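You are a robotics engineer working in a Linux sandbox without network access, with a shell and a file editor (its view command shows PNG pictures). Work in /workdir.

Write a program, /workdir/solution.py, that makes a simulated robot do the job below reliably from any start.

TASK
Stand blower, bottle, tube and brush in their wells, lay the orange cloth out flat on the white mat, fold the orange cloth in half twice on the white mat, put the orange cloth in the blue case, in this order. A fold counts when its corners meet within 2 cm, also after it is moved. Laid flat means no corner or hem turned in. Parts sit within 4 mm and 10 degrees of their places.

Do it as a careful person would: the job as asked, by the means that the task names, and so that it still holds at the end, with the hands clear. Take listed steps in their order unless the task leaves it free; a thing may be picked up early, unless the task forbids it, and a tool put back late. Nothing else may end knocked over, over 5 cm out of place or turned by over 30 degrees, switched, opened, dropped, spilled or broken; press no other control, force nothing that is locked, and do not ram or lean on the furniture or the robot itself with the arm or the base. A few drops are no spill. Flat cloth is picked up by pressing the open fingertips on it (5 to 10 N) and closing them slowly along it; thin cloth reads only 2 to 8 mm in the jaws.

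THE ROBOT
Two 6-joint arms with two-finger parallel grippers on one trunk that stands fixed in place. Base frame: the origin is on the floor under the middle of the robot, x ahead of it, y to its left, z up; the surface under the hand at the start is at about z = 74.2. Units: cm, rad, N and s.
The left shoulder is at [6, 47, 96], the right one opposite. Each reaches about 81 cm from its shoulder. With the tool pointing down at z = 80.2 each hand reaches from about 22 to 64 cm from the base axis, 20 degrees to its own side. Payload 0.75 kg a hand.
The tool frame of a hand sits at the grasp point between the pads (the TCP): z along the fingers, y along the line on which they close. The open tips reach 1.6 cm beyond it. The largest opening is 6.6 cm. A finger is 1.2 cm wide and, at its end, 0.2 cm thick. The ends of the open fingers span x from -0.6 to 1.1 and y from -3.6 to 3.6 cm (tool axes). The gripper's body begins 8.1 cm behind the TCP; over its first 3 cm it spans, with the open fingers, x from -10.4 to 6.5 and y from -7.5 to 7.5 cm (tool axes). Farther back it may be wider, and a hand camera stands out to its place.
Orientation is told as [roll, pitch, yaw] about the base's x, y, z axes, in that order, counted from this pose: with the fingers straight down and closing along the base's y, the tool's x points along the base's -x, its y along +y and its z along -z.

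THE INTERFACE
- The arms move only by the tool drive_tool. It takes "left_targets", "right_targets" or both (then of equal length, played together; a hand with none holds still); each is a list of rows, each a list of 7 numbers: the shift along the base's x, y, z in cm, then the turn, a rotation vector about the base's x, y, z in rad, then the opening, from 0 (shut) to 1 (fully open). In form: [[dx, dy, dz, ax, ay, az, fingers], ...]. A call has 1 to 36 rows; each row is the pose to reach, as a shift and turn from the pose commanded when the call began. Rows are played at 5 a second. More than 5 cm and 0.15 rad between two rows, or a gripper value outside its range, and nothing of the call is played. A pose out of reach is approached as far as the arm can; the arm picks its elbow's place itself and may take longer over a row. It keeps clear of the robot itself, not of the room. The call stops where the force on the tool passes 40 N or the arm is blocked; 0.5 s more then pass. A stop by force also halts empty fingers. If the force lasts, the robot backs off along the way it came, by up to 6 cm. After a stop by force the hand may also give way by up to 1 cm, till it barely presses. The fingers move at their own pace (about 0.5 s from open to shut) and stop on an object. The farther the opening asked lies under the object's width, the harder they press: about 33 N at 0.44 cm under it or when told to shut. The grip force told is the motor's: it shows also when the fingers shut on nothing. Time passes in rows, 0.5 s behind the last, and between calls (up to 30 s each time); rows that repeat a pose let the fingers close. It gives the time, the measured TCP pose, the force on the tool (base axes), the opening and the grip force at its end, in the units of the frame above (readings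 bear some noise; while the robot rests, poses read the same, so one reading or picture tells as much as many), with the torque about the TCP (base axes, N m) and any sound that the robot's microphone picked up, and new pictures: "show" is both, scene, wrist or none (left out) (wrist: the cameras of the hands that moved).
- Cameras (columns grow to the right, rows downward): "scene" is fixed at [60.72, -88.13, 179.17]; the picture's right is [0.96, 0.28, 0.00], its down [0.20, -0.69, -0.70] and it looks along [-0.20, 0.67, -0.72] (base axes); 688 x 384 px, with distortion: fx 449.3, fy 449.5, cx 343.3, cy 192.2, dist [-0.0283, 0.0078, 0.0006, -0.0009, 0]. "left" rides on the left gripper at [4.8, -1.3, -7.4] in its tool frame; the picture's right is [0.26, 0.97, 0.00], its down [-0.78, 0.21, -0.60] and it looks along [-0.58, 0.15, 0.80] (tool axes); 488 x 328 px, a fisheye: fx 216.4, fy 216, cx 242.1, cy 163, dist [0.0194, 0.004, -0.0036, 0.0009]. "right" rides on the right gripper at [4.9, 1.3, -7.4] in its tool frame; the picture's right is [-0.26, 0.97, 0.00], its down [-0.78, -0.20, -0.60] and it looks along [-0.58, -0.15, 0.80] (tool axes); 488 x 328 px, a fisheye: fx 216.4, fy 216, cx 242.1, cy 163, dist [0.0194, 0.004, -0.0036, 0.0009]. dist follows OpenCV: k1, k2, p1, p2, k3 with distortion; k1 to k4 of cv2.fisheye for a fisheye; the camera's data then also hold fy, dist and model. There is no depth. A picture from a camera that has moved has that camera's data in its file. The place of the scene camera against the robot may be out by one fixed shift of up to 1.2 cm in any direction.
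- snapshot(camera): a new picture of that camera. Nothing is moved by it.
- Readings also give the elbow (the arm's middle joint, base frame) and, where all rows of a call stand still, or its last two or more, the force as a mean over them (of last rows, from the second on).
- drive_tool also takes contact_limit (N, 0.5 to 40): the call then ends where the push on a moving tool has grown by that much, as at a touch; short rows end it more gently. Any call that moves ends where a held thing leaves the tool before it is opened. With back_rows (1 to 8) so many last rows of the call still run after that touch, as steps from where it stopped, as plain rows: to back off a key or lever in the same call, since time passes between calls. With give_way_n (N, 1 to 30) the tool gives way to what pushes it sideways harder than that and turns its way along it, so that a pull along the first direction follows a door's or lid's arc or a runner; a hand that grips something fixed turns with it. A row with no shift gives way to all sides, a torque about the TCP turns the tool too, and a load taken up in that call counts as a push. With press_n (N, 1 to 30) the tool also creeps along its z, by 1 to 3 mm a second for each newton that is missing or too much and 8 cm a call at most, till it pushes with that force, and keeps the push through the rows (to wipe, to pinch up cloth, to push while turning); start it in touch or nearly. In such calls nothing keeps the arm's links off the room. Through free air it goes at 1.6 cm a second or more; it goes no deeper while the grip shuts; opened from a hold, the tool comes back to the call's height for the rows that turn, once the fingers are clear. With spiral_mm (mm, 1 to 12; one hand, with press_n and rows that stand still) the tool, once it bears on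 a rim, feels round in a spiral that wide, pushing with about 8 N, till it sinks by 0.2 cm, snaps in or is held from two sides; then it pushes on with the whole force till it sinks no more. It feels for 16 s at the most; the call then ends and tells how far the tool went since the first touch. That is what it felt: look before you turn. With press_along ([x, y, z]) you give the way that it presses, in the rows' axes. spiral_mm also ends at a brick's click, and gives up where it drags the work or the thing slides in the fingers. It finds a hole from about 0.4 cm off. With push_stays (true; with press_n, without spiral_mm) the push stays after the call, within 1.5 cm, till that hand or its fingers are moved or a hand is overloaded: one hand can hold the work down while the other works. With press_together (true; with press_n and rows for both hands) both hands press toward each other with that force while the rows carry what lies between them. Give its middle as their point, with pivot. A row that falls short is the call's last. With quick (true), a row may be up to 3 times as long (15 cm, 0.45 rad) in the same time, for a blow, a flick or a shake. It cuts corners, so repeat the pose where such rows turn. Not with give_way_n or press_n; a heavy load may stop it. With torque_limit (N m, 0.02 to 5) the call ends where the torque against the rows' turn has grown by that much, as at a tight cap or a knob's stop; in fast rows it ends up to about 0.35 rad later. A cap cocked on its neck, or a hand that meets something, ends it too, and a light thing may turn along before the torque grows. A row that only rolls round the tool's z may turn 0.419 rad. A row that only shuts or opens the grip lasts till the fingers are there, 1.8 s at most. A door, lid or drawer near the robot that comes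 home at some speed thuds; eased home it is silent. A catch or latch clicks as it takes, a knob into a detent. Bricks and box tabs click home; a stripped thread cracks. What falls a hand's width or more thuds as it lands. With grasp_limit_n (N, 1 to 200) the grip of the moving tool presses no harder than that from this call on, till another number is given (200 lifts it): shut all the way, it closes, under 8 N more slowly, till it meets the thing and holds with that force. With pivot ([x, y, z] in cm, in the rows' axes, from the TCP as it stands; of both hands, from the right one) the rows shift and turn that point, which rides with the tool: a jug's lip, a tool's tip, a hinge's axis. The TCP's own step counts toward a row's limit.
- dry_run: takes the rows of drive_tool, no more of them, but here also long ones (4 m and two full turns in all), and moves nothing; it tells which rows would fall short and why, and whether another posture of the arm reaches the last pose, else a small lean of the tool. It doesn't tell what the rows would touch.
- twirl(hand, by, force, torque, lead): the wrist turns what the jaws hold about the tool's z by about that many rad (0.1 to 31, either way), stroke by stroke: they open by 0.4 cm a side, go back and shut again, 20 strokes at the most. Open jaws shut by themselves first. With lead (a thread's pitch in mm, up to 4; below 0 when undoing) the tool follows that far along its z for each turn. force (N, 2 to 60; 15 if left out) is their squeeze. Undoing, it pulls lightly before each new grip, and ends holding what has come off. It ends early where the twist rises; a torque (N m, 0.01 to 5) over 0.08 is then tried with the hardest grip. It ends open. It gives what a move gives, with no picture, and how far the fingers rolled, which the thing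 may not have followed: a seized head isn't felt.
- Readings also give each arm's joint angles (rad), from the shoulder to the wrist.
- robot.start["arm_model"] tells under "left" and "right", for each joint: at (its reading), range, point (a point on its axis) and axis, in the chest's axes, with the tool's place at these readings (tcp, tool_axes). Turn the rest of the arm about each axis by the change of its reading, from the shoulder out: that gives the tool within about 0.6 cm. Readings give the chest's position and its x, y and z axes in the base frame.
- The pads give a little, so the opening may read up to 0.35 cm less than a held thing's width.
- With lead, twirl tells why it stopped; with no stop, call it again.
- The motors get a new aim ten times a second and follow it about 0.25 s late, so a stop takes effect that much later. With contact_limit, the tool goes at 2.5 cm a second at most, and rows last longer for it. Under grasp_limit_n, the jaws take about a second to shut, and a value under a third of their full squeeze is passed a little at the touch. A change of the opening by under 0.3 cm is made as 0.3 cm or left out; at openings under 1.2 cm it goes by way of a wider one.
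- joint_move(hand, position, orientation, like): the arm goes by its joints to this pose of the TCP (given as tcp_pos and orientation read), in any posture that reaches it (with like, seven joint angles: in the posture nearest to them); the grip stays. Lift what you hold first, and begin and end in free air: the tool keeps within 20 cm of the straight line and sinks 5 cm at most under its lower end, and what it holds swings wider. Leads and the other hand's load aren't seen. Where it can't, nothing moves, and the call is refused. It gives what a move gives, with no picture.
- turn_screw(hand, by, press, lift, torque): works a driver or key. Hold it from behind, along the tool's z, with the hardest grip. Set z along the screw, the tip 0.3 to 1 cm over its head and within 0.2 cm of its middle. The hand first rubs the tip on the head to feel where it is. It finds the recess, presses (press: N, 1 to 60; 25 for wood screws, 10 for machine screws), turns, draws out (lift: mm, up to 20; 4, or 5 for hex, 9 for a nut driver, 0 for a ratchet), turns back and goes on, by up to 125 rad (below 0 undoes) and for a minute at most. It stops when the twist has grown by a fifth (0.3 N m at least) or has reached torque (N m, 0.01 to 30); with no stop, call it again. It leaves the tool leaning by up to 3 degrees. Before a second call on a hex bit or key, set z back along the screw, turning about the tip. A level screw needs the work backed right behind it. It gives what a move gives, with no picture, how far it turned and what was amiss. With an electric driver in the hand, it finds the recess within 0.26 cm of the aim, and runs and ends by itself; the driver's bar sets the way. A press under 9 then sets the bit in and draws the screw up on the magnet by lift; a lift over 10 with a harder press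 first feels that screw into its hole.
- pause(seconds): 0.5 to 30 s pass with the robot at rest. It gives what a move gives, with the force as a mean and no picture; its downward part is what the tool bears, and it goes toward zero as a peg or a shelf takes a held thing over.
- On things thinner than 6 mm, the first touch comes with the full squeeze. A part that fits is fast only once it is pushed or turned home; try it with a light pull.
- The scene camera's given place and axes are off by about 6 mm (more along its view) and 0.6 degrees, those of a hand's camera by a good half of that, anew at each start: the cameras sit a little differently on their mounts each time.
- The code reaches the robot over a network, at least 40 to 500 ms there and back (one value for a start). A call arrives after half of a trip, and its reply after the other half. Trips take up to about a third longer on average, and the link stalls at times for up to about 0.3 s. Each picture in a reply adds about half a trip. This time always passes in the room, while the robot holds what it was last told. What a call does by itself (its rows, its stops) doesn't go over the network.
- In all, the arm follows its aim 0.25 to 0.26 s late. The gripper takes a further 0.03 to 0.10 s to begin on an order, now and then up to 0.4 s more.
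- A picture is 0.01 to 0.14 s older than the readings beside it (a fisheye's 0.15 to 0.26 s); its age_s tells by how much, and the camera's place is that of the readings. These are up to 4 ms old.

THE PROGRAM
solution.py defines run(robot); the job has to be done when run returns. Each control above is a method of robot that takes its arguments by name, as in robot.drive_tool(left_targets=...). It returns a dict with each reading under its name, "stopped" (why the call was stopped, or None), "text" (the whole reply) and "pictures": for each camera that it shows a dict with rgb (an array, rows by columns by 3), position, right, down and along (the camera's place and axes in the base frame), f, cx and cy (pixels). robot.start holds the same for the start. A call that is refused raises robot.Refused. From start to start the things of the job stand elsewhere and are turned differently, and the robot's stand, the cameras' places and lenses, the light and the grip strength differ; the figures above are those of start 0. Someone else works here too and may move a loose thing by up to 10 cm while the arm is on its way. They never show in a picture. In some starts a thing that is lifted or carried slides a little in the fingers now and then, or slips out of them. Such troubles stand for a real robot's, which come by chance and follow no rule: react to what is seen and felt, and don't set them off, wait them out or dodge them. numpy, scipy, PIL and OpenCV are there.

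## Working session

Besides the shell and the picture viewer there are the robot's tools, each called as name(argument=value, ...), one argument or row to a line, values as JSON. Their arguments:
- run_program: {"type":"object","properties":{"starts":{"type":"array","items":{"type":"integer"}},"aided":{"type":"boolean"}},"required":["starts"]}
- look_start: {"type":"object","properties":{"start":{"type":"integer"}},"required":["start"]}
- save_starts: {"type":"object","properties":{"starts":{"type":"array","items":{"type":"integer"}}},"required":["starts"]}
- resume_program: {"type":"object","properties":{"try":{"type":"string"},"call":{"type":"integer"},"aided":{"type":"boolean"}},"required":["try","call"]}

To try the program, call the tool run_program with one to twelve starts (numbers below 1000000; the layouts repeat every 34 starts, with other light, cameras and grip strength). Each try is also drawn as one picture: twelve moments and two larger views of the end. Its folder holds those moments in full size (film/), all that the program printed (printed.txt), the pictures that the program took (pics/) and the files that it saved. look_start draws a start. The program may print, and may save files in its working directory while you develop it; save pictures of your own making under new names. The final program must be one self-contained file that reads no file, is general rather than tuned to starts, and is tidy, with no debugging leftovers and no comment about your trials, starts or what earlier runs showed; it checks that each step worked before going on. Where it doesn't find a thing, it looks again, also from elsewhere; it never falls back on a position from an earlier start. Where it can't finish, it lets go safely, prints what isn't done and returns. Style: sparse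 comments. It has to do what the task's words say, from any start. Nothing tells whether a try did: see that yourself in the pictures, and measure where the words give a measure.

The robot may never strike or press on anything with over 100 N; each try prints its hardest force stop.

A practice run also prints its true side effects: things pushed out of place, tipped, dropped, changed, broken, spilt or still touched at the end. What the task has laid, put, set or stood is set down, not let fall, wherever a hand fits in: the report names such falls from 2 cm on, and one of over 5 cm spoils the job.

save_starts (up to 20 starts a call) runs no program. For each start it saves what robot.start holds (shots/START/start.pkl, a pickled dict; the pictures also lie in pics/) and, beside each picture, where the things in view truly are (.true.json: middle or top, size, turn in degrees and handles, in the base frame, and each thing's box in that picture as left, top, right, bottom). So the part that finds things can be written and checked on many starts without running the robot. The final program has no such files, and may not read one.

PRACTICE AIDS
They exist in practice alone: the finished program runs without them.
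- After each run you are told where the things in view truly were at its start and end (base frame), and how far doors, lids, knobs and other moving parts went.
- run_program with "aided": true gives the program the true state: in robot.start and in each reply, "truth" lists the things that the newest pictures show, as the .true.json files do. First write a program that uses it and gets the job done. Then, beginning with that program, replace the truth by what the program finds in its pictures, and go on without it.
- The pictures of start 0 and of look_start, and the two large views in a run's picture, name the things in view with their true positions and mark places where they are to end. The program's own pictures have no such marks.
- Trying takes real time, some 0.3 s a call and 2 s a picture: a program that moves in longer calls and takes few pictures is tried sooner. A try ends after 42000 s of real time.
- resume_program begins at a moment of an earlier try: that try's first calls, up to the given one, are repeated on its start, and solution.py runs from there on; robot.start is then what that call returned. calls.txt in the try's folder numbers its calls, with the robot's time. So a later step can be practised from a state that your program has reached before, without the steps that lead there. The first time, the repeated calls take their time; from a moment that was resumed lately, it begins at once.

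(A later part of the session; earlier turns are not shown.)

```bash
cd /workdir && ./show.sh | cut -c1-330
```

```text
runs/013_start13
 aim [array([-0.05,  0.16, -0.11]), array([ 0.16, -0.07,  0.13])]
  pressed [array([0.12, 0.06, 0.34]), array([0.39, 0.04, 0.21])] ([-8.4, 5.2, 6.3], [-4.9, -4.2, 5.7]) None 188.4
  closed [array([57.36, 13.54, 74.45]), array([ 58.58, -11.61,  74.34])] ([10.2, -4.0, 6.9], [7.1, 0.8, 9.0]) None [0.25, 0.0] 190.6 own [[31.4, 15.9, 74.7], [32.3, -12.4, 74.3], [58.9, -13.0, 74.3], [58.1, 14.8, 74.3]] open 0.98 top 75.5
1 pinched 190.6 12 own [[31.4, 15.9, 74.7], [32.3, -12.4, 74.3], [58.9, -13.0, 74.3], [58.1, 14.8, 74.3]] open 0.98 top 75.5 0.25 0.0
3 top 193.9 19 own [[30.9, 15.8, 74.6], [32.4, -12.4, 74.4], [58.9, -7.6, 74.6], [45.8, 13.1, 82.9]] open 0.71 top 84.6 0.25 0.0
[32.55 12.7  75.52] [ 32.77 -11.3   75.78] ([0.8, -0.5, 2.2], [0.8, 0.4, 0.8])
5 down 197.3 29 own [[30.5, 15.8, 74.4], [32.4, -12.4, 74.5], [53.7, -0.9, 74.6], [33.9, 12.2, 74.7]] open 0.56 top 77.2 0.25 0.0
7 open 203.9 40 own [[30.5, 15.8, 74.5], [32.4, -12.4, 74.5], [53.7, -0.9, 74.6], [34.5, 12.0, 74.6]] open 0.57 top 77.2 3.35 3.3
9 up 205.9 44 own [[30.5, 15.8, 74.4], [32.4, -12.4, 74.5], [53.7, -0.9, 74.6], [34.5, 12.7, 74.8]] open 0.57 top 77.5 3.35 3.3
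12  210.3 48 own [[30.5, 15.8, 74.4], [32.4, -12.4, 74.5], [53.7, -0.9, 74.6], [34.5, 12.7, 74.8]] open 0.57 top 77.5 6.45 6.41
132 210.5 s snapshot
```

View /workdir/v/a.png

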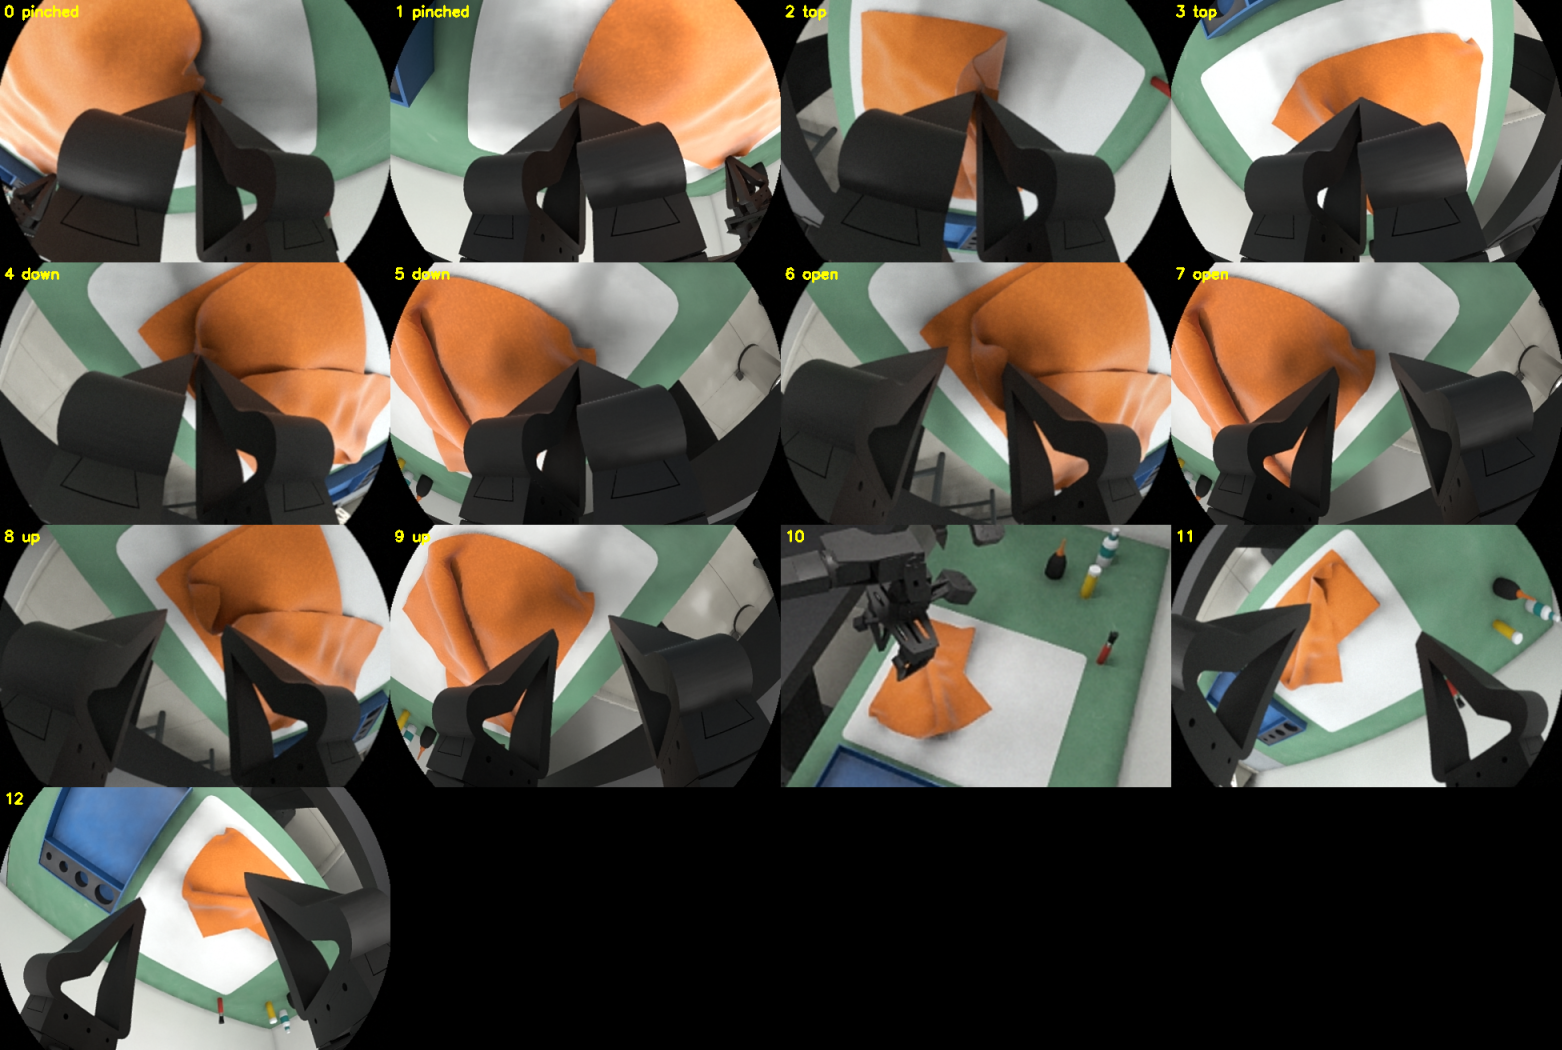

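```bash
cd /workdir && python3 - <<'E'
s=open('dev.py').read()
s=s.replace("p,out,cl,w=goals[a]; return at_height(p-w/2*heading(out),z+h),cl","p,out,cl,w=goals[a]; return at_height(p-keep*w/2*heading(out),z+h),cl")
open('dev.py','w').write(s)
E
cat > e6.py <<'E'
def run(robot):
    e=Exp(robot,'/workdir/cal13'); c=e.c; L,R=c.arms; M=c.mat
    o=e.own(); far=o[np.argsort(o[:,0])[2:]]; far=far[np.argsort(-far[:,1])]
    g={a:(k+[-14.8,-a.side*2,0],0,(0 if a.side>0 else np.pi),4.0) for a,k in zip(c.arms,far)}
    pinch2(c,g,keep=0); e.snap(L,R,tag='pinched')
    h=norm(L.tip-R.tip)/2-.2; x=M.local((L.tip+R.tip)/2)[0]
    run2(c,held(c,x,17,h,0),held(c,0,16.5,h,0),step=1.5); e.snap(None,L,tag='top')
    run2(c,held(c,-4,13,h,0),held(c,-12,4,h,0),held(c,-15.5,1,h,0),step=1.5); log(L.tip,R.tip,forces(c)); e.snap(None,L,tag='down')
    c.fingers({L:.3,R:.3},3)
    run2(c,held(c,-19.5,1,h,0),held(c,-19.5,6,h,0),step=1); e.snap(L,tag='up')
    overview(e)
    c.park(L)
    o=e.own(); mid=o.mean(0)+[-7.3,0,0]
    pinch2(c,{R:(mid,0,np.pi/2,4.5)},keep=0); e.snap(R,tag='pinched')
    x=M.local(R.tip)[0]; y=M.local(R.tip)[1]
    c.trace({R:[(M.point(x,y,17),np.pi/2)]},step=1.5); e.snap(None,R,tag='top')
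    c.trace({R:[(M.point(x,y-4,13),np.pi/2),(M.point(x,y-12,4),np.pi/2),(M.point(x,y-15,1.2),np.pi/2)]},step=1.5); e.snap(R,tag='down')
    c.fingers({R:.35},3)
    c.trace({R:[(M.point(x,y-19,1.3),np.pi/2),(M.point(x,y-19,7),np.pi/2)]},step=1); e.snap(R,tag='up')
    overview(e)
E
./build.sh e6.py
```

```text
(no output)
```

resume_program(
  try="runs/012_start13",
  call=108,
  aided=true,
)

```text
start 13: the program ran to its end; ended at 236 s after 40 calls; force stops 0; side effects: none; picture: runs/014_start13/film.png
truly, at the start (base frame, cm): black air blower middle [54.8, 41.6, 79.4], turned -17.0 degrees; white spray bottle middle [64.8, 50.7, 79.1], turned -159.0 degrees; yellow swab tube middle [63.3, 37.9, 78.2], turned -23.0 degrees; red keyboard brush middle [70.7, 20.0, 78.6], turned -93.0 degrees; orange cloth middle [35.5, 33.6, 76.4], its own corners [[31.5, 32.4, 74.1], [39.5, 26.9, 74.1], [30.8, 36.2, 74.3], [38.2, 47.8, 74.1]], 23% lying open; white mat top [48.5, 1.0, 74.2], turned -90.0 degrees; blue case top [42.0, -32.5, 74.4], turned -90.0 degrees; blue case middle [45.2, -32.5, 75.5], turned -90.0 degrees
truly, at the end (base frame, cm): black air blower middle [54.8, 41.6, 79.4], turned -17.0 degrees; white spray bottle middle [64.8, 50.7, 79.1], turned -159.0 degrees; yellow swab tube middle [63.3, 37.9, 78.2], turned -23.0 degrees; red keyboard brush middle [70.7, 20.0, 78.6], turned -93.0 degrees; orange cloth middle [38.4, -17.3, 75.5], its own corners [[30.7, -7.4, 74.4], [40.2, -19.0, 74.1], [36.4, -19.7, 74.1], [46.5, -8.4, 74.3]], 29% lying open; white mat top [48.5, 1.0, 74.2], turned -90.0 degrees; blue case top [42.5, -36.5, 74.4], turned -82.0 degrees; blue case middle [45.7, -36.1, 75.5], turned -82.0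 degrees
```

```bash
cd /workdir && ./show.sh | cut -c1-330
```

```text
runs/014_start13
 aim [array([ 0.11,  0.04, -0.21]), array([-0.05, -0.12, -0.03])]
  pressed [array([ 0.42, -0.41,  0.54]), array([ 0.04, -0.05,  0.03])] ([2.5, -1.1, 0.5], [-2.2, -2.2, 8.5]) None 187.6
  pressed [array([ 0.62, -0.59,  0.24]), array([ 0.04, -0.05,  0.03])] ([-0.7, 0.8, 9.6], [-0.1, -0.4, 6.2]) None 189.2
  closed [array([45.06, 13.08, 74.41]), array([ 45.19, -11.95,  74.23])] ([3.0, -1.5, 7.2], [0.1, -0.9, 6.1]) None [0.0, 0.22] 193.1 own [[32.0, 15.6, 74.4], [33.7, -13.0, 74.3], [57.9, -15.4, 74.7], [60.7, 14.1, 74.3]] open 0.93 top 75.7
1 pinched 193.1 18 own [[32.0, 15.6, 74.4], [33.7, -13.0, 74.3], [57.9, -15.4, 74.7], [60.7, 14.1, 74.3]] open 0.93 top 75.7 0.0 0.22
3 top 196.8 27 own [[32.8, 3.2, 74.3], [47.4, -12.8, 79.0], [47.4, -15.3, 79.0], [59.8, 3.8, 74.3]] open 0.43 top 92.5 0.0 0.22
[33.05 13.44 75.31] [ 32.69 -11.38  75.06] ([1.9, -1.3, 1.4], [1.5, 0.8, 1.1])
5 down 201.0 38 own [[32.8, 3.2, 74.4], [40.9, -15.5, 74.4], [41.8, -20.1, 74.8], [58.9, 1.6, 74.3]] open 0.54 top 77.7 0.0 0.22
6 up 205.6 45 own [[32.8, 3.2, 74.4], [40.9, -15.6, 74.6], [41.9, -20.2, 74.7], [58.9, 1.6, 74.3]] open 0.54 top 77.7 1.99 1.95
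9  208.1 48 own [[32.8, 3.2, 74.4], [40.9, -15.6, 74.6], [41.9, -20.2, 74.7], [58.9, 1.6, 74.3]] open 0.54 top 77.7 6.59 6.59
 aim [array([-0.02,  0.02,  0.  ])]
  pressed [array([0.1 , 0.08, 0.08])] ([3.8, -2.2, 0.6], [-2.2, -2.8, 9.6]) None 216.9
  closed [array([36.45, -7.75, 74.28])] ([3.1, -1.9, 0.8], [1.7, 2.2, 8.9]) None [0.25] 220.4 own [[32.7, 2.6, 74.3], [40.2, -15.4, 74.8], [38.5, -19.6, 74.7], [58.3, 1.3, 74.3]] open 0.5 top 77.0
10 pinched 220.4 67 own [[32.7, 2.6, 74.3], [40.2, -15.4, 74.8], [38.5, -19.6, 74.7], [58.3, 1.3, 74.3]] open 0.5 top 77.0 6.59 0.25
12 top 223.8 79 own [[31.5, -3.1, 74.4], [38.4, -12.8, 83.3], [36.0, -13.1, 81.3], [47.8, -8.4, 74.3]] open 0.23 top 93.0 6.59 0.25
13 down 227.8 90 own [[31.4, -3.3, 74.4], [39.6, -16.5, 74.3], [36.3, -17.3, 74.3], [47.4, -7.2, 74.3]] open 0.27 top 79.5 6.59 0.25
14 up 232.5 102 own [[30.7, -7.4, 74.4], [40.2, -19.0, 74.1], [36.4, -19.7, 74.1], [46.5, -8.4, 74.3]] open 0.29 top 79.2 6.59 2.35
17  235.6 104 own [[30.7, -7.4, 74.4], [40.2, -19.0, 74.1], [36.4, -19.7, 74.1], [46.5, -8.4, 74.3]] open 0.29 top 79.2 6.59 6.59
148 235.8 s snapshot
```

View /workdir/v/a.png

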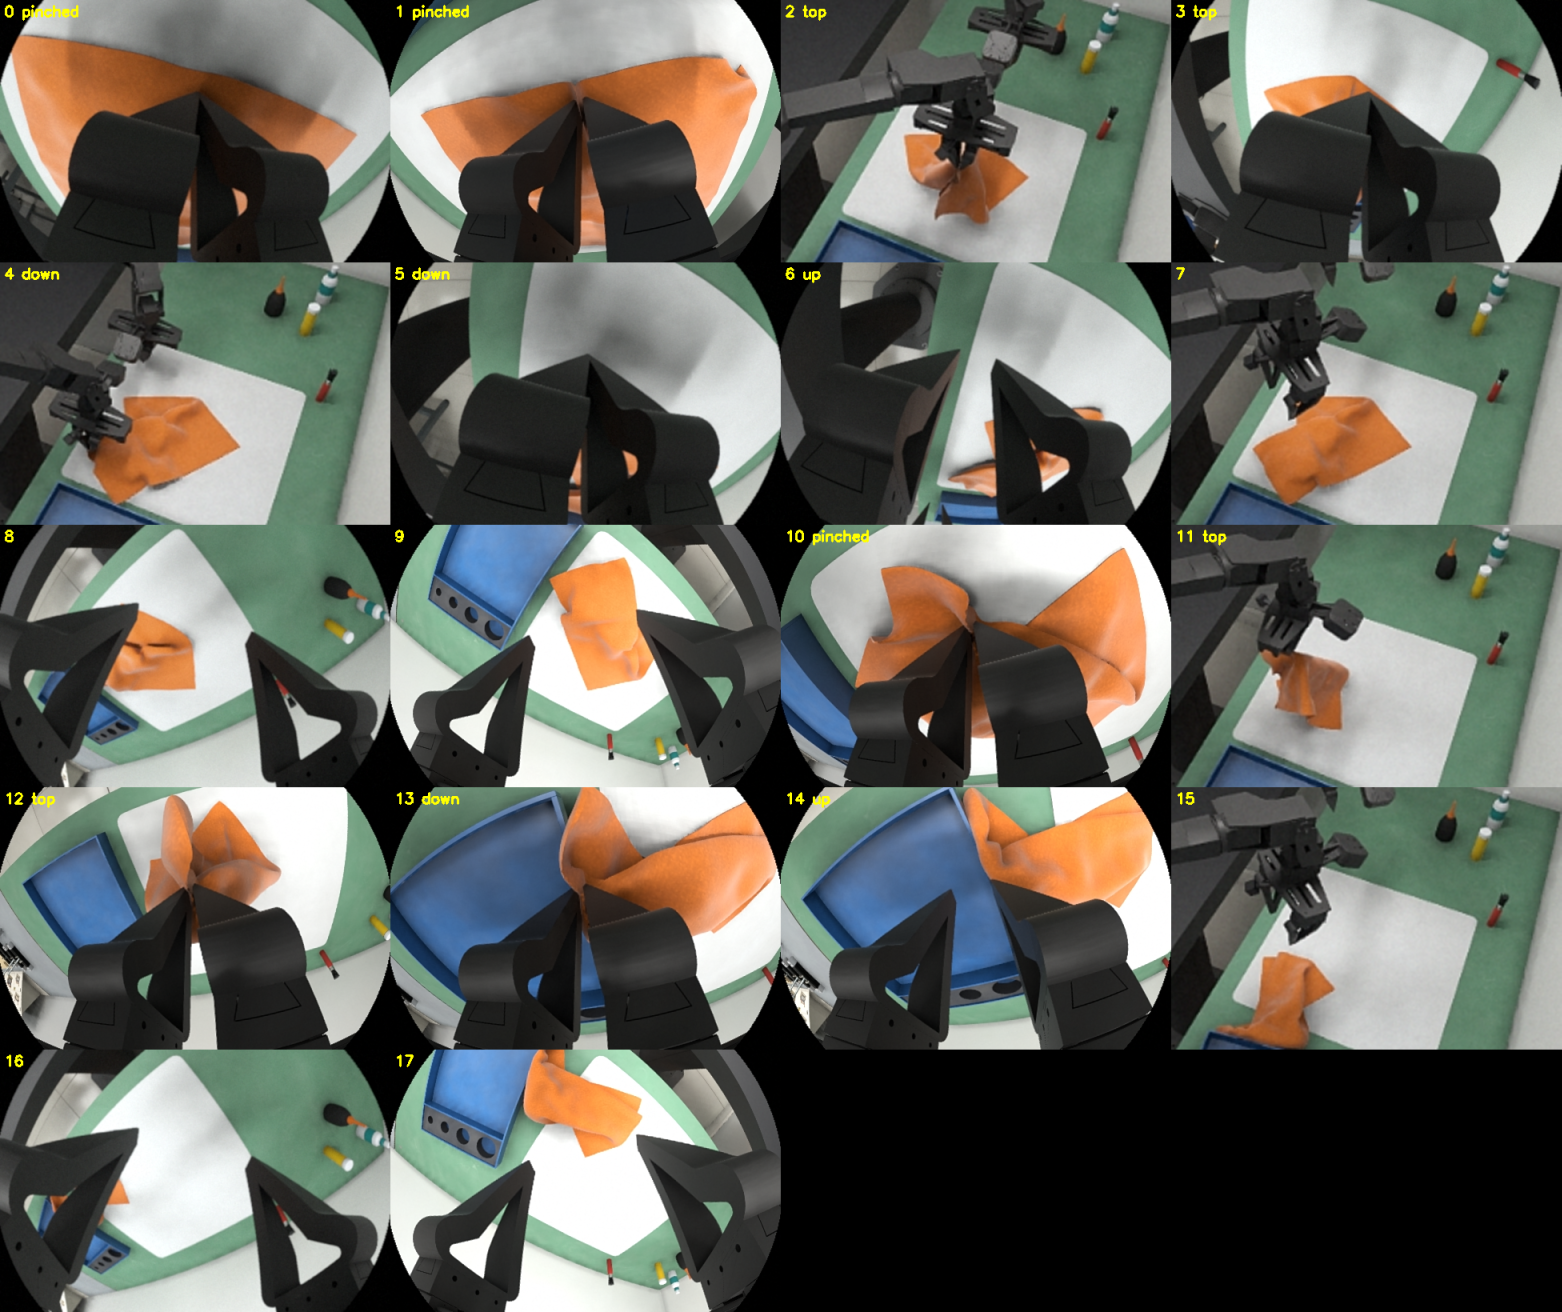

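```bash
cd /workdir && cat >> dev.py <<'E'
def slope(a): return np.degrees(a.pose[1][2,1])
def press(c,arms,rows,force):
    return c.call('drive_tool',**{a.name+'_targets':rows[a] for a in arms},press_n=force,press_along=[0,0,-1])
def pinch3(c,a,p,cl,w,force=4,bias=0,fix=True,rows=7):
    def pose(h):
        A=attitude(cl-np.pi/2); return at_height(p,MAT_Z+h)-A@TIP,A
    c.go(a,pose(4),grip=w/6.6); c.go(a,pose(.8),step=1.5); s=[slope(a)]
    for k in range(4):
        z0=a.tip[2]; press(c,[a],{a:[[0]*6+[a.grip]]*4},force); s.append(slope(a))
        if z0-a.tip[2]<0.08 and k or a.tip[2]<MAT_Z+.35: break
    for k in range(3 if fix else 0):
        if abs(slope(a)-bias)<.25: break
        R=a.pose[1]; turn=R[:,0]*np.radians(slope(a)-bias)*np.sign(-R[2,2]); shift=R@TIP-rot(turn)@R@TIP
        press(c,[a],{a:[[*map(float,shift),*map(float,turn),a.grip]]*3},force); s.append(slope(a))
    o0=np.array(truth(c,'cloth')['own_corners']); t0=c.reading['t']; z=a.tip[2]; f=c.reading[a.name+'_contact_force']; tq=c.reading[a.name+'_torque']
    r=press(c,[a],{a:[[0]*6+[float(a.grip*(1-s))] for s in np.r_[np.linspace(0,1,rows+1)[1:],1]]},force); a.grip=0; a.play[1:3]=1
    o1=np.array(truth(c,'cloth')['own_corners'])
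    log(a.name,'w',w,'F',force,'slopes',np.array(s),round(slope(a),2),'z',round(z,2),f,tq,'OPEN',a.opening,'dt',round(r['t']-t0,1),'moved',((o1-o0)@heading(cl)))
def unpinch(c,a,w,force=3):
    press(c,[a],{a:[[0]*6+[float(w/6.6*s)] for s in np.r_[np.linspace(0,1,5)[1:],1]]},force); a.grip=w/6.6
    c.go(a,(a.pose[0]+4*UP,a.pose[1]))
E
cat > e7.py <<'E'
def run(robot):
    e=Exp(robot,'/workdir/cal13'); c=e.c; L,R=c.arms; M=c.mat
    c.park(R)
    spots=[(x,y) for y in (11,6,1,-4) for x in (-10,-3,4)]
    T=[(4,4,0),(4,4,1),(4,4,-1),(4,4,2),(4,4,-2),(4,8,1.5),(4,8,-1.5),(3,4,0),(5.5,4,0),(4,2,0)]
    for (x,y),(w,f,b) in zip(spots,T):
        pinch3(c,L,M.point(x,y),0,w,f,b); e.snap(L,tag=f'{w} {f} {b}'); unpinch(c,L,w+.3)
    overview(e)
E
./build.sh e7.py
```

```text
(no output)
```

resume_program(
  try="runs/012_start13",
  call=108,
  aided=true,
)

```text
start 13: the program crashed; ended at 254 s after 47 calls; force stops 0; side effects: none; picture: runs/015_start13/film.png
truly, at the start (base frame, cm): black air blower middle [54.8, 41.6, 79.4], turned -17.0 degrees; white spray bottle middle [64.8, 50.7, 79.1], turned -159.0 degrees; yellow swab tube middle [63.3, 37.9, 78.2], turned -23.0 degrees; red keyboard brush middle [70.7, 20.0, 78.6], turned -93.0 degrees; orange cloth middle [35.5, 33.6, 76.4], its own corners [[31.5, 32.4, 74.1], [39.5, 26.9, 74.1], [30.8, 36.2, 74.3], [38.2, 47.8, 74.1]], 23% lying open; white mat top [48.5, 1.0, 74.2], turned -90.0 degrees; blue case top [42.0, -32.5, 74.4], turned -90.0 degrees; blue case middle [45.2, -32.5, 75.5], turned -90.0 degrees
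truly, at the end (base frame, cm): black air blower middle [54.8, 41.6, 79.4], turned -17.0 degrees; white spray bottle middle [64.8, 50.7, 79.1], turned -159.0 degrees; yellow swab tube middle [63.3, 37.9, 78.2], turned -23.0 degrees; red keyboard brush middle [70.7, 20.0, 78.6], turned -93.0 degrees; orange cloth middle [44.1, 1.8, 74.4], its own corners [[29.5, 16.0, 74.4], [31.8, -12.2, 74.3], [59.4, -11.9, 74.8], [57.2, 16.9, 74.3]], 95% lying open; white mat top [48.5, 1.0, 74.2], turned -90.0 degrees; blue case top [42.0, -32.5, 74.4], turned -90.0 degrees; blue case middle [45.2, -32.5, 75.5], turned -90.0 degrees
Traceback (most recent call last):
  File "solution.py", line 786, in run
    pinch3(c,L,M.point(x,y),0,w,f,b); e.snap(L,tag=f'{w} {f} {b}'); unpinch(c,L,w+.3)
    ~~~~~~^^^^^^^^^^^^^^^^^^^^^^^^^^
  File "solution.py", line 765, in pinch3
    c.go(a,pose(4),grip=w/6.6); c.go(a,pose(.8),step=1.5); s=[slope(a)]
    ~~~~^^^^^^^^^^^^^^^^^^^^^^
  File "solution.py", line 519, in go
    return self.move({arm: poses}, None if grip is None else {arm: grip}, **options)
           ~~~~~~~~~^^^^^^^^^^^^^^^^^^^^^^^^^^^^^^^^^^^^^^^^^^^^^^^^^^^^^^^^^^^^^^^^
  File "solution.py", line 496, in move
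    return self.follow(paths, grips, rest, **options)
           ~~~~~~~~~~~^^^^^^^^^^^^^^^^^^^^^^^^^^^^^^^
  File "solution.py", line 476, in follow
    plans = {arm: arm.rows([path[i] for i in part], openings[arm][part], gain) for arm, path in paths.items()}
                  ~~~~~~~~^^^^^^^^^^^^^^^^^^^^^^^^^^^^^^^^^^^^^^^^^^^^^^^^^^^^
  File "solution.py", line 428, in rows
    raise OutOfReach(f"the {self.name} hand cannot reach {np.round(p)}")
<run_path>.OutOfReach: the left hand cannot reach [50.  7. 80.]
```

```bash
cd /workdir && ./show.sh | grep -v own | cut -c1-330; tail -1 $(ls -d runs/* | tail -1)/log.txt
```

```text
runs/015_start13
left w 4 F 4 slopes [-0.03  0.21] 0.21 z 74.36 [0.5, 0.9, 8.3] [0.18, 0.14, -0.03] OPEN 0.22 dt 3.0 moved [ 2.8 -0.1 -0.1 -2.2]
left w 4 F 4 slopes [0.29 0.46 0.46 1.77 0.93] 1.03 z 74.49 [-1.3, 1.8, 2.2] [-0.03, -0.09, -0.05] OPEN 0.0 dt 3.8 moved [0.6 0.  0.  1.6]
left w 4 F 4 slopes [-0.06 -0.06 -0.68 -0.68 -1.03] -1.4 z 74.45 [-7.2, 5.9, 5.5] [-0.01, -0.19, 0.06] OPEN 0.0 dt 8.0 moved [ 0.   0.   0.1 -1.9]
left w 4 F 4 slopes [0.38 0.59 1.52 1.98] 2.48 z 74.47 [4.6, -6.1, 6.9] [0.1, 0.23, 0.06] OPEN 0.0 dt 2.6 moved [-0.1 -0.1 -0.2  0. ]
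left w 4 F 4 slopes [ 0.4   0.41 -1.7  -2.33 -2.41] -2.31 z 74.44 [-5.9, 6.7, 6.3] [-0.02, -0.26, 0.02] OPEN 0.0 dt 3.8 moved [-0.4  0.   0.  -1.5]
155 254.2 s drive_tool
4 4 4 -2 251.1 113 own [[29.5, 16.0, 74.4], [31.8, -12.2, 74.3], [59.4, -11.6, 74.7], [56.5, 16.2, 74.3]] open 0.92 top 76.0 0.0 6.59
```

```bash
cd /workdir && python3 - <<'E'
s=open('dev.py').read()
s=s.replace("A=attitude(cl-np.pi/2); return at_height(p,MAT_Z+h)-A@TIP,A\n    c.go(a,pose(4)","A=attitude(cl-np.pi/2); A=rot(A[:,0]*-np.radians(bias))@A; return at_height(p,MAT_Z+h)-A@TIP,A\n    c.go(a,pose(4)")
open('dev.py','w').write(s)
E
cat > e7.py <<'E'
def run(robot):
    e=Exp(robot,'/workdir/cal13'); c=e.c; L,R=c.arms; M=c.mat
    c.park(R)
    spots=[(-11,10),(-5,12),(1,12),(-12,5),(-6,7),(-1,8),(-11,1)]
    T=[(4,4,.4),(4,4,-.8),(4,12,1),(4,12,-1.5),(6,4,-.2),(6,8,.6),(3,4,-.2)]
    for (x,y),(w,f,b) in zip(spots,T):
        pinch3(c,L,M.point(x,y),0,w,f,b,False); unpinch(c,L,w+.3)
    c.park(L)
    for (x,y),(w,f,b) in zip(spots,[(4,4,0),(4,4,.6),(4,4,-.6),(4,20,1.5),(6,4,0),(5,8,-.8),(3,4,0)]):
        pinch3(c,R,M.point(x,1-y),np.pi,w,f,b,False); unpinch(c,R,w+.3)
    overview(e)
E
./build.sh e7.py
```

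```text
(no output)
```

resume_program(
  try="runs/012_start13",
  call=108,
  aided=true,
)

```text
start 13: the program ran to its end; ended at 393 s after 90 calls; force stops 0; side effects: none; picture: runs/016_start13/film.png
truly, at the start (base frame, cm): black air blower middle [54.8, 41.6, 79.4], turned -17.0 degrees; white spray bottle middle [64.8, 50.7, 79.1], turned -159.0 degrees; yellow swab tube middle [63.3, 37.9, 78.2], turned -23.0 degrees; red keyboard brush middle [70.7, 20.0, 78.6], turned -93.0 degrees; orange cloth middle [35.5, 33.6, 76.4], its own corners [[31.5, 32.4, 74.1], [39.5, 26.9, 74.1], [30.8, 36.2, 74.3], [38.2, 47.8, 74.1]], 23% lying open; white mat top [48.5, 1.0, 74.2], turned -90.0 degrees; blue case top [42.0, -32.5, 74.4], turned -90.0 degrees; blue case middle [45.2, -32.5, 75.5], turned -90.0 degrees
truly, at the end (base frame, cm): black air blower middle [54.8, 41.6, 79.4], turned -17.0 degrees; white spray bottle middle [64.8, 50.7, 79.1], turned -159.0 degrees; yellow swab tube middle [63.3, 37.9, 78.2], turned -23.0 degrees; red keyboard brush middle [70.7, 20.0, 78.6], turned -93.0 degrees; orange cloth middle [43.9, 0.7, 74.6], its own corners [[30.5, 14.8, 74.4], [33.8, -13.0, 74.3], [57.1, -13.6, 74.7], [56.7, 15.1, 74.3]], 84% lying open; white mat top [48.5, 1.0, 74.2], turned -90.0 degrees; blue case top [42.0, -32.5, 74.4], turned -90.0 degrees; blue case middle [45.2, -32.5, 75.5], turned -90.0 degrees
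```

```bash
cd /workdir && ./show.sh | grep -v own | cut -c1-330; tail -1 $(ls -d runs/* | tail -1)/log.txt
```

```text
runs/016_start13
left w 4 F 4 slopes [0.41 0.53] 0.53 z 74.43 [0.6, 1.5, 9.0] [0.17, 0.21, -0.05] OPEN 0.2 dt 2.4 moved [ 1.7  0.  -0.2 -1.9]
left w 4 F 4 slopes [-1.02 -0.69] -0.39 z 74.43 [-5.1, 4.4, 7.0] [0.15, 0.0, 0.03] OPEN 0.2 dt 2.6 moved [ 1.2  0.   0.1 -1.2]
left w 4 F 12 slopes [1.34 1.48] 2.02 z 74.38 [0.2, 1.2, 12.7] [0.27, 0.36, -0.02] OPEN 0.0 dt 3.3 moved [-0.2  0.   0.   2.3]
left w 4 F 12 slopes [-0.98 -0.63] -0.71 z 74.35 [-2.2, 3.9, 14.4] [0.26, -0.12, 0.05] OPEN 0.52 dt 7.4 moved [-0.1 -0.1 -0.1  0. ]
left w 6 F 4 slopes [0.09 0.06] -0.09 z 74.39 [-0.8, 1.8, 7.7] [0.15, 0.29, -0.06] OPEN 0.2 dt 2.4 moved [ 2.8 -0.1 -0.2 -3. ]
left w 6 F 8 slopes [0.76 1.14] 0.82 z 74.51 [-0.3, 0.3, 11.1] [0.19, 0.41, -0.05] OPEN 0.2 dt 2.4 moved [ 0.3  0.   0.1 -1. ]
left w 3 F 4 slopes [0.28 0.28] 0.07 z 74.53 [1.7, -1.0, 1.0] [0.1, 0.03, -0.03] OPEN 0.0 dt 8.6 moved [0. 0. 0. 0.]
right w 4 F 4 slopes [ 0.13 -0.13] -0.31 z 74.22 [-2.7, -2.1, 7.0] [-0.12, 0.13, -0.01] OPEN 0.17 dt 2.6 moved [ 1.6 -0.5  1.4 -0.4]
right w 4 F 4 slopes [0.74 0.45] 0.31 z 74.24 [-3.0, -2.9, 8.2] [-0.13, -0.03, -0.07] OPEN 0.21 dt 4.1 moved [-0.  -3.2  1.9 -0.9]
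right w 4 F 4 slopes [-0.48 -0.74] -0.78 z 74.17 [-1.8, -2.0, 7.8] [-0.11, 0.23, 0.0] OPEN 0.5 dt 8.1 moved [ 0.   0.4  1.1 -0.9]
right w 4 F 20 slopes [1.   0.45] -0.17 z 74.2 [-1.5, -1.6, 8.8] [-0.15, -0.08, -0.04] OPEN 0.2 dt 3.5 moved [0.3 0.7 0.1 0. ]
right w 6 F 4 slopes [-0.32 -0.21] -0.28 z 74.17 [-3.9, -4.6, 7.3] [-0.11, 0.3, 0.05] OPEN 0.22 dt 7.6 moved [ 0.2 -0.8  2.  -0.1]
right w 5 F 8 slopes [-0.94 -1.3 ] -1.02 z 74.15 [0.2, -0.6, 9.2] [-0.13, 0.36, 0.05] OPEN 0.2 dt 2.6 moved [-0.1 -0.   0.6  0. ]
right w 3 F 4 slopes [0.3  0.11] -0.09 z 74.18 [-1.4, -1.7, 2.2] [-0.09, 0.06, 0.04] OPEN 0.24 dt 7.4 moved [0.3 0.1 0.  0. ]
198 393.4 s snapshot
2  393.2 401 own [[30.5, 14.8, 74.4], [33.8, -13.0, 74.3], [57.1, -13.6, 74.7], [56.7, 15.1, 74.3]] open 0.84 top 76.8 6.58 6.59
```

```bash
cd /workdir && python3 - <<'E'
s=open('src/a_core.py').read()
s=s.replace('''    def camera(self, p, R, errors=None):''','''    def level_hand(self, tip, closing):
        """As hand, but with both fingertips at one height; None where no such pose reaches."""
        yaw = closing - np.pi / 2
        sense = np.sign((tip - self.shoulder) @ heading(yaw))
        for tilt in np.arange(0, 0.75, 0.025):
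            R = attitude(yaw, sense * tilt)
            if norm(tip - HAND_LENGTH * R[:, 2] - self.shoulder - self.errors[6:9]) < EASY_REACH:
                return tip - R @ TIP, R
        return None

    def camera(self, p, R, errors=None):''')
s=s.replace('''    def forward(self, q, errors=None):''','''    @property
    def slope(self):
        return self.pose[1][2, 1]

    @property
    def force(self):
        return np.array(self.rig.reading[self.name + "_contact_force"])

    def forward(self, q, errors=None):''')
open('src/a_core.py','w').write(s)
open('src/d_cloth.py','w').write('''

# ---------------------------------------------------------------- handling cloth

class ClothHands(Cell):
    def bear_down(self, rows, force=4):
        """Plays rows of (shift, opening) while the fingertips press on the table."""
        targets = {arm.name + "_targets": [[*map(float, shift), 0.0, 0.0, 0.0, float(grip)] for shift, grip in steps]
                   for arm, steps in rows.items()}
        self.call("drive_tool", **targets, press_n=force, press_along=[0, 0, -1])
        for arm, steps in rows.items():
            arm.grip = steps[-1][1]

    def touch_down(self, places, width):
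        """Presses the open fingertips, both bearing alike, on places given as (point, bearing of closing)."""
        poses = {arm: arm.level_hand(at_height(point, MAT_Z), closing) for arm, (point, closing) in places.items()}
        if None in poses.values():
            raise OutOfReach("the cloth lies too far out")
        tips = {arm: p + R @ TIP for arm, (p, R) in poses.items()}
        axes = {arm: R for arm, (_, R) in poses.items()}
        for attempt in range(3):
            def above(arm, height):
                return tips[arm] + height * UP - axes[arm] @ TIP, axes[arm]

            self.move({arm: [above(arm, 3.0 if attempt else 5.0)] for arm in places}, dict.fromkeys(places, width / FULL_OPEN), step=3)
            self.move({arm: [above(arm, 0.5)] for arm in places}, step=1.2)
            for _ in range(5):
                before = {arm: arm.tip[2] for arm in places}
                self.bear_down({arm: [(np.zeros(3), arm.grip)] * 4 for arm in places})
                if all(before[arm] - arm.tip[2] < 0.04 or arm.force[2] > 5.5 for arm in places):
                    break
            miss = {arm: (arm.tip - at_height(places[arm][0], arm.tip[2])) for arm in places}
            log("  down", [(miss[a], round(slope(a), 2), a.tip[2].round(2), a.force[2]) for a in places])
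            if all(abs(arm.slope) < 0.011 and norm(miss[arm]) < 0.4 for arm in places):
                return
            for arm in places:
                tips[arm] = tips[arm] - 0.8 * miss[arm]
                axes[arm] = rot(0.8 * arm.slope * np.cross(UP, axes[arm][:, 1])) @ axes[arm]

    def pinch(self, places, width):
        self.touch_down(places, width)
        self.bear_down({arm: [(np.zeros(3), arm.grip * s) for s in np.r_[np.linspace(1, 0, 7)[1:], 0]] for arm in places})
        log("  pinched", [a.opening for a in places], self.reading["t"], ct(self))
        return all(arm.opening > 0.07 for arm in places)
''')
s=open('dev.py').read()
s=s.replace("restore(Cell,robot,name)","restore(Job if 'Job' in globals() else ClothHands,robot,name)")
open('dev.py','w').write(s)
E
cat > e6.py <<'E'
def run(robot):
    e=Exp(robot,'/workdir/cal13'); c=e.c; L,R=c.arms; M=c.mat
    o=e.own(); far=o[np.argsort(o[:,0])[2:]]; far=far[np.argsort(-far[:,1])]
    g={a:(k+[-14.8,-a.side*2,0],(0 if a.side>0 else np.pi)) for a,k in zip(c.arms,far)}
    if not c.pinch(g,4): return
    e.snap(L,R,tag='pinched')
    h=norm(L.tip-R.tip)/2-.2; x=M.local((L.tip+R.tip)/2)[0]
    run2(c,held(c,x,17,h,0),held(c,0,16.5,h,0),step=1.5); e.snap(None,L,tag='top')
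    run2(c,held(c,-4,13,h,0),held(c,-12,4,h,0),held(c,-15.5,1,h,0),step=1.5); log(L.tip,R.tip,forces(c)); e.snap(None,L,tag='down')
    c.fingers({L:.3,R:.3},3)
    run2(c,held(c,-19.5,1,h,0),held(c,-19.5,6,h,0),step=1); e.snap(L,tag='up')
    overview(e)
    c.park(L)
    o=e.own(); mid=o.mean(0)+[-7.3,0,0]
    if not c.pinch({R:(mid,np.pi/2)},4.5): return
    e.snap(R,tag='pinched')
    x=M.local(R.tip)[0]; y=M.local(R.tip)[1]
    c.trace({R:[(M.point(x,y,17),np.pi/2)]},step=1.5); e.snap(None,R,tag='top')
    c.trace({R:[(M.point(x,y-4,13),np.pi/2),(M.point(x,y-12,4),np.pi/2),(M.point(x,y-15,1.2),np.pi/2)]},step=1.5); e.snap(R,tag='down')
    c.fingers({R:.35},3)
    c.trace({R:[(M.point(x,y-18,1.3),np.pi/2),(M.point(x,y-18,7),np.pi/2)]},step=1); e.snap(R,tag='up')
    overview(e)
E
./build.sh e6.py
```

```text
(no output)
```

resume_program(
  try="runs/012_start13",
  call=108,
  aided=true,
)

```text
start 13: the program ran to its end; ended at 240 s after 37 calls; force stops 0; side effects: none; picture: runs/017_start13/film.png
truly, at the start (base frame, cm): black air blower middle [54.8, 41.6, 79.4], turned -17.0 degrees; white spray bottle middle [64.8, 50.7, 79.1], turned -159.0 degrees; yellow swab tube middle [63.3, 37.9, 78.2], turned -23.0 degrees; red keyboard brush middle [70.7, 20.0, 78.6], turned -93.0 degrees; orange cloth middle [35.5, 33.6, 76.4], its own corners [[31.5, 32.4, 74.1], [39.5, 26.9, 74.1], [30.8, 36.2, 74.3], [38.2, 47.8, 74.1]], 23% lying open; white mat top [48.5, 1.0, 74.2], turned -90.0 degrees; blue case top [42.0, -32.5, 74.4], turned -90.0 degrees; blue case middle [45.2, -32.5, 75.5], turned -90.0 degrees
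truly, at the end (base frame, cm): black air blower middle [54.8, 41.6, 79.4], turned -17.0 degrees; white spray bottle middle [64.8, 50.7, 79.1], turned -159.0 degrees; yellow swab tube middle [63.3, 37.9, 78.2], turned -23.0 degrees; red keyboard brush middle [70.7, 20.0, 78.6], turned -93.0 degrees; orange cloth middle [38.5, -10.5, 75.2], its own corners [[45.7, -3.3, 75.8], [45.6, -5.3, 75.1], [46.7, -5.4, 74.3], [35.5, -2.5, 75.3]], 23% lying open; white mat top [48.5, 1.0, 74.2], turned -90.0 degrees; blue case top [42.0, -32.5, 74.4], turned -90.0 degrees; blue case middle [45.2, -32.5, 75.5], turned -90.0 degrees
```

```bash
cd /workdir && ./show.sh | cut -c1-250
```

```text
runs/017_start13
  down [(array([ 0.18, -0.03,  0.  ]), np.float64(0.43), np.float64(74.4), np.float64(12.8)), (array([ 0.2 , -0.19,  0.  ]), np.float64(-0.1), np.float64(74.18), np.float64(9.4))]
  pinched [0.22, 0.22] 188.8 own [[31.8, 15.3, 74.5], [33.8, -13.0, 74.3], [58.3, -14.1, 74.7], [57.6, 15.7, 74.3]] open 0.9 top 76.2
1 pinched 188.8 14 own [[31.8, 15.3, 74.5], [33.8, -13.0, 74.3], [58.3, -14.1, 74.7], [57.6, 15.7, 74.3]] open 0.9 top 76.2 0.22 0.22
3 top 192.6 23 own [[46.7, 15.5, 78.3], [47.6, -12.8, 79.0], [49.8, -13.5, 78.5], [47.9, 15.4, 78.0]] open 0.09 top 92.8 0.22 0.22
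[33.11 13.95 75.2 ] [ 33.   -11.66  75.33] ([1.9, -1.3, 1.8], [0.1, 0.5, 1.7])
5 down 196.5 32 own [[45.6, 15.5, 74.3], [44.4, -11.8, 74.9], [45.6, -14.1, 75.4], [46.0, 15.4, 74.3]] open 0.45 top 76.8 0.22 0.22
6 up 201.1 39 own [[45.9, 15.5, 74.3], [44.5, -11.8, 75.0], [45.6, -14.0, 75.7], [46.3, 15.3, 74.3]] open 0.49 top 76.3 1.95 1.95
9  203.6 42 own [[45.9, 15.5, 74.3], [44.5, -11.8, 75.0], [45.6, -14.0, 75.7], [46.3, 15.3, 74.3]] open 0.49 top 76.3 6.59 6.59
  down [(array([-0.1 , -0.01,  0.  ]), np.float64(0.23), np.float64(74.31), np.float64(6.8))]
  pinched [0.73] 219.9 own [[45.5, 14.4, 74.3], [44.3, -10.8, 75.1], [45.2, -12.8, 76.0], [45.8, 14.0, 74.4]] open 0.44 top 77.9
10 pinched 219.9 71 own [[45.5, 14.4, 74.3], [44.3, -10.8, 75.1], [45.2, -12.8, 76.0], [45.8, 14.0, 74.4]] open 0.44 top 77.9 6.59 0.73
12 top 223.2 79 own [[43.6, 3.8, 77.5], [45.2, 0.9, 78.7], [46.7, 0.3, 78.6], [43.4, 4.4, 77.9]] open 0.09 top 92.8 6.59 0.29
13 down 227.2 88 own [[44.3, -1.9, 76.9], [45.5, -5.1, 75.1], [46.7, -5.4, 74.3], [36.8, -1.1, 77.1]] open 0.22 top 78.9 6.59 0.29
14 up 236.3 107 own [[45.7, -3.3, 75.8], [45.6, -5.3, 75.1], [46.7, -5.4, 74.3], [35.5, -2.5, 75.3]] open 0.23 top 78.5 6.59 2.34
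17  239.4 110 own [[45.7, -3.3, 75.8], [45.6, -5.3, 75.1], [46.7, -5.4, 74.3], [35.5, -2.5, 75.3]] open 0.23 top 78.5 6.59 6.59
145 239.6 s snapshot
```

View /workdir/v/a.png

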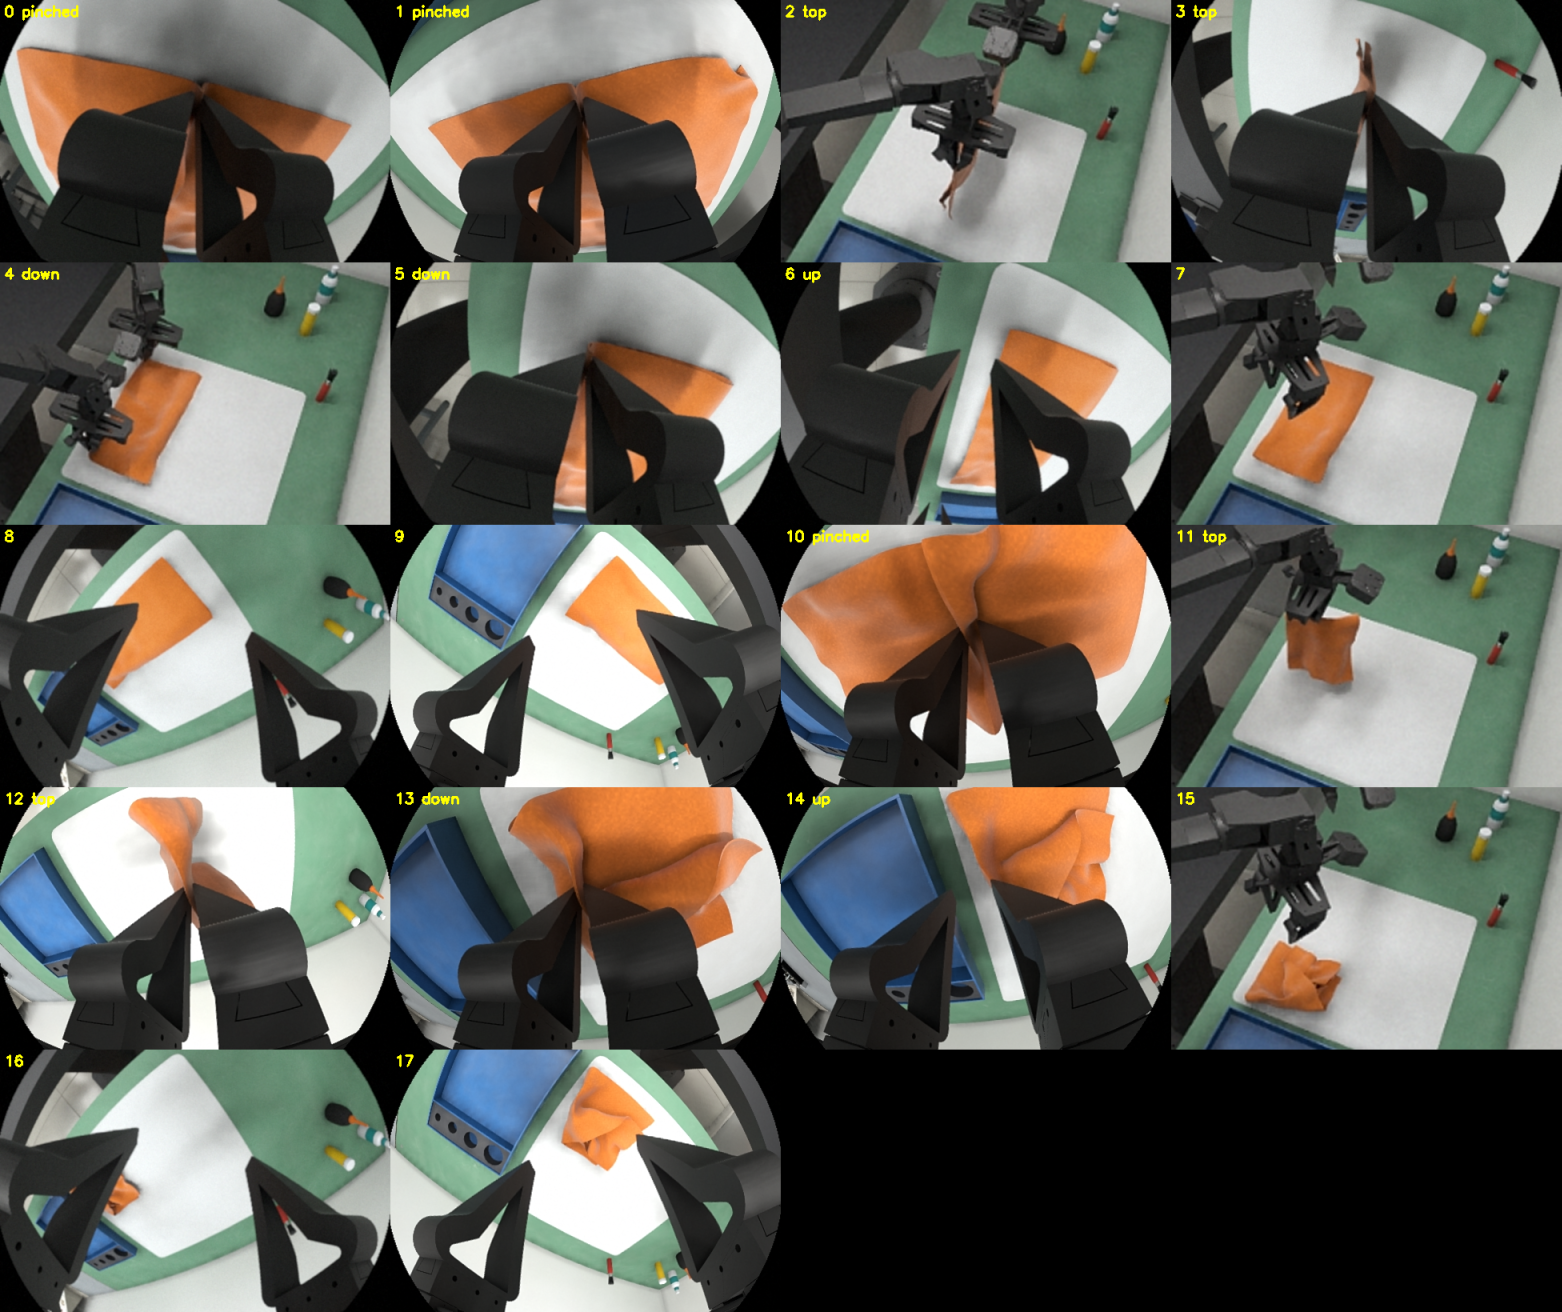

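```bash
cd /workdir && ls runs/017_start13/pics/*.png | xargs -n1 basename | tr '\n' ' '; cat runs/017_start13/calls.txt | tail -38 | awk '{printf "%s:%s:%s ",$1,$2,substr($4,1,1)}'; python3 -c "
from lib import *
import glob
f=sorted(glob.glob('runs/017_start13/pics/*.png'))
a=[cv2.imread(x)[:,:,::-1] for x in f]
b=cv2.imread(sorted(glob.glob('runs/013_start13/pics/*.png'))[7])[:,:,::-1]
s=a[11]
sheet([a[1][40:180,348:488],b[70:210,280:420],a[12][0:140,170:310],s[90:230,270:410]],'v/a.png',4,2.8)
"
```

```text
140_right.png 145_left.png 146_right.png 149_scene.png 150_left.png 152_scene.png 153_left.png 156_left.png 158_scene.png 159_left.png 160_right.png 167_right.png 169_scene.png 170_right.png 172_right.png 176_right.png 178_scene.png 179_left.png 180_right.png 108:180.3:s 109:182.7:d 110:184.3:d 111:185.7:d 112:188.8:d 113:188.9:s 114:188.9:s 115:192.6:d 116:192.6:s 117:192.7:s 118:196.5:d 119:196.6:s 120:196.7:s 121:198.5:d 122:201.1:d 123:201.1:s 124:203.6:d 125:203.6:s 126:203.7:s 127:203.8:s 128:206.3:d 129:209.8:d 130:211.4:d 131:212.7:d 132:219.9:d 133:219.9:s 134:223.2:d 135:223.2:s 136:223.3:s 137:227.2:d 138:227.2:s 139:233.7:d 140:236.3:d 141:236.3:s 142:239.4:d 143:239.5:s 144:239.6:s 145:239.6:s 
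```

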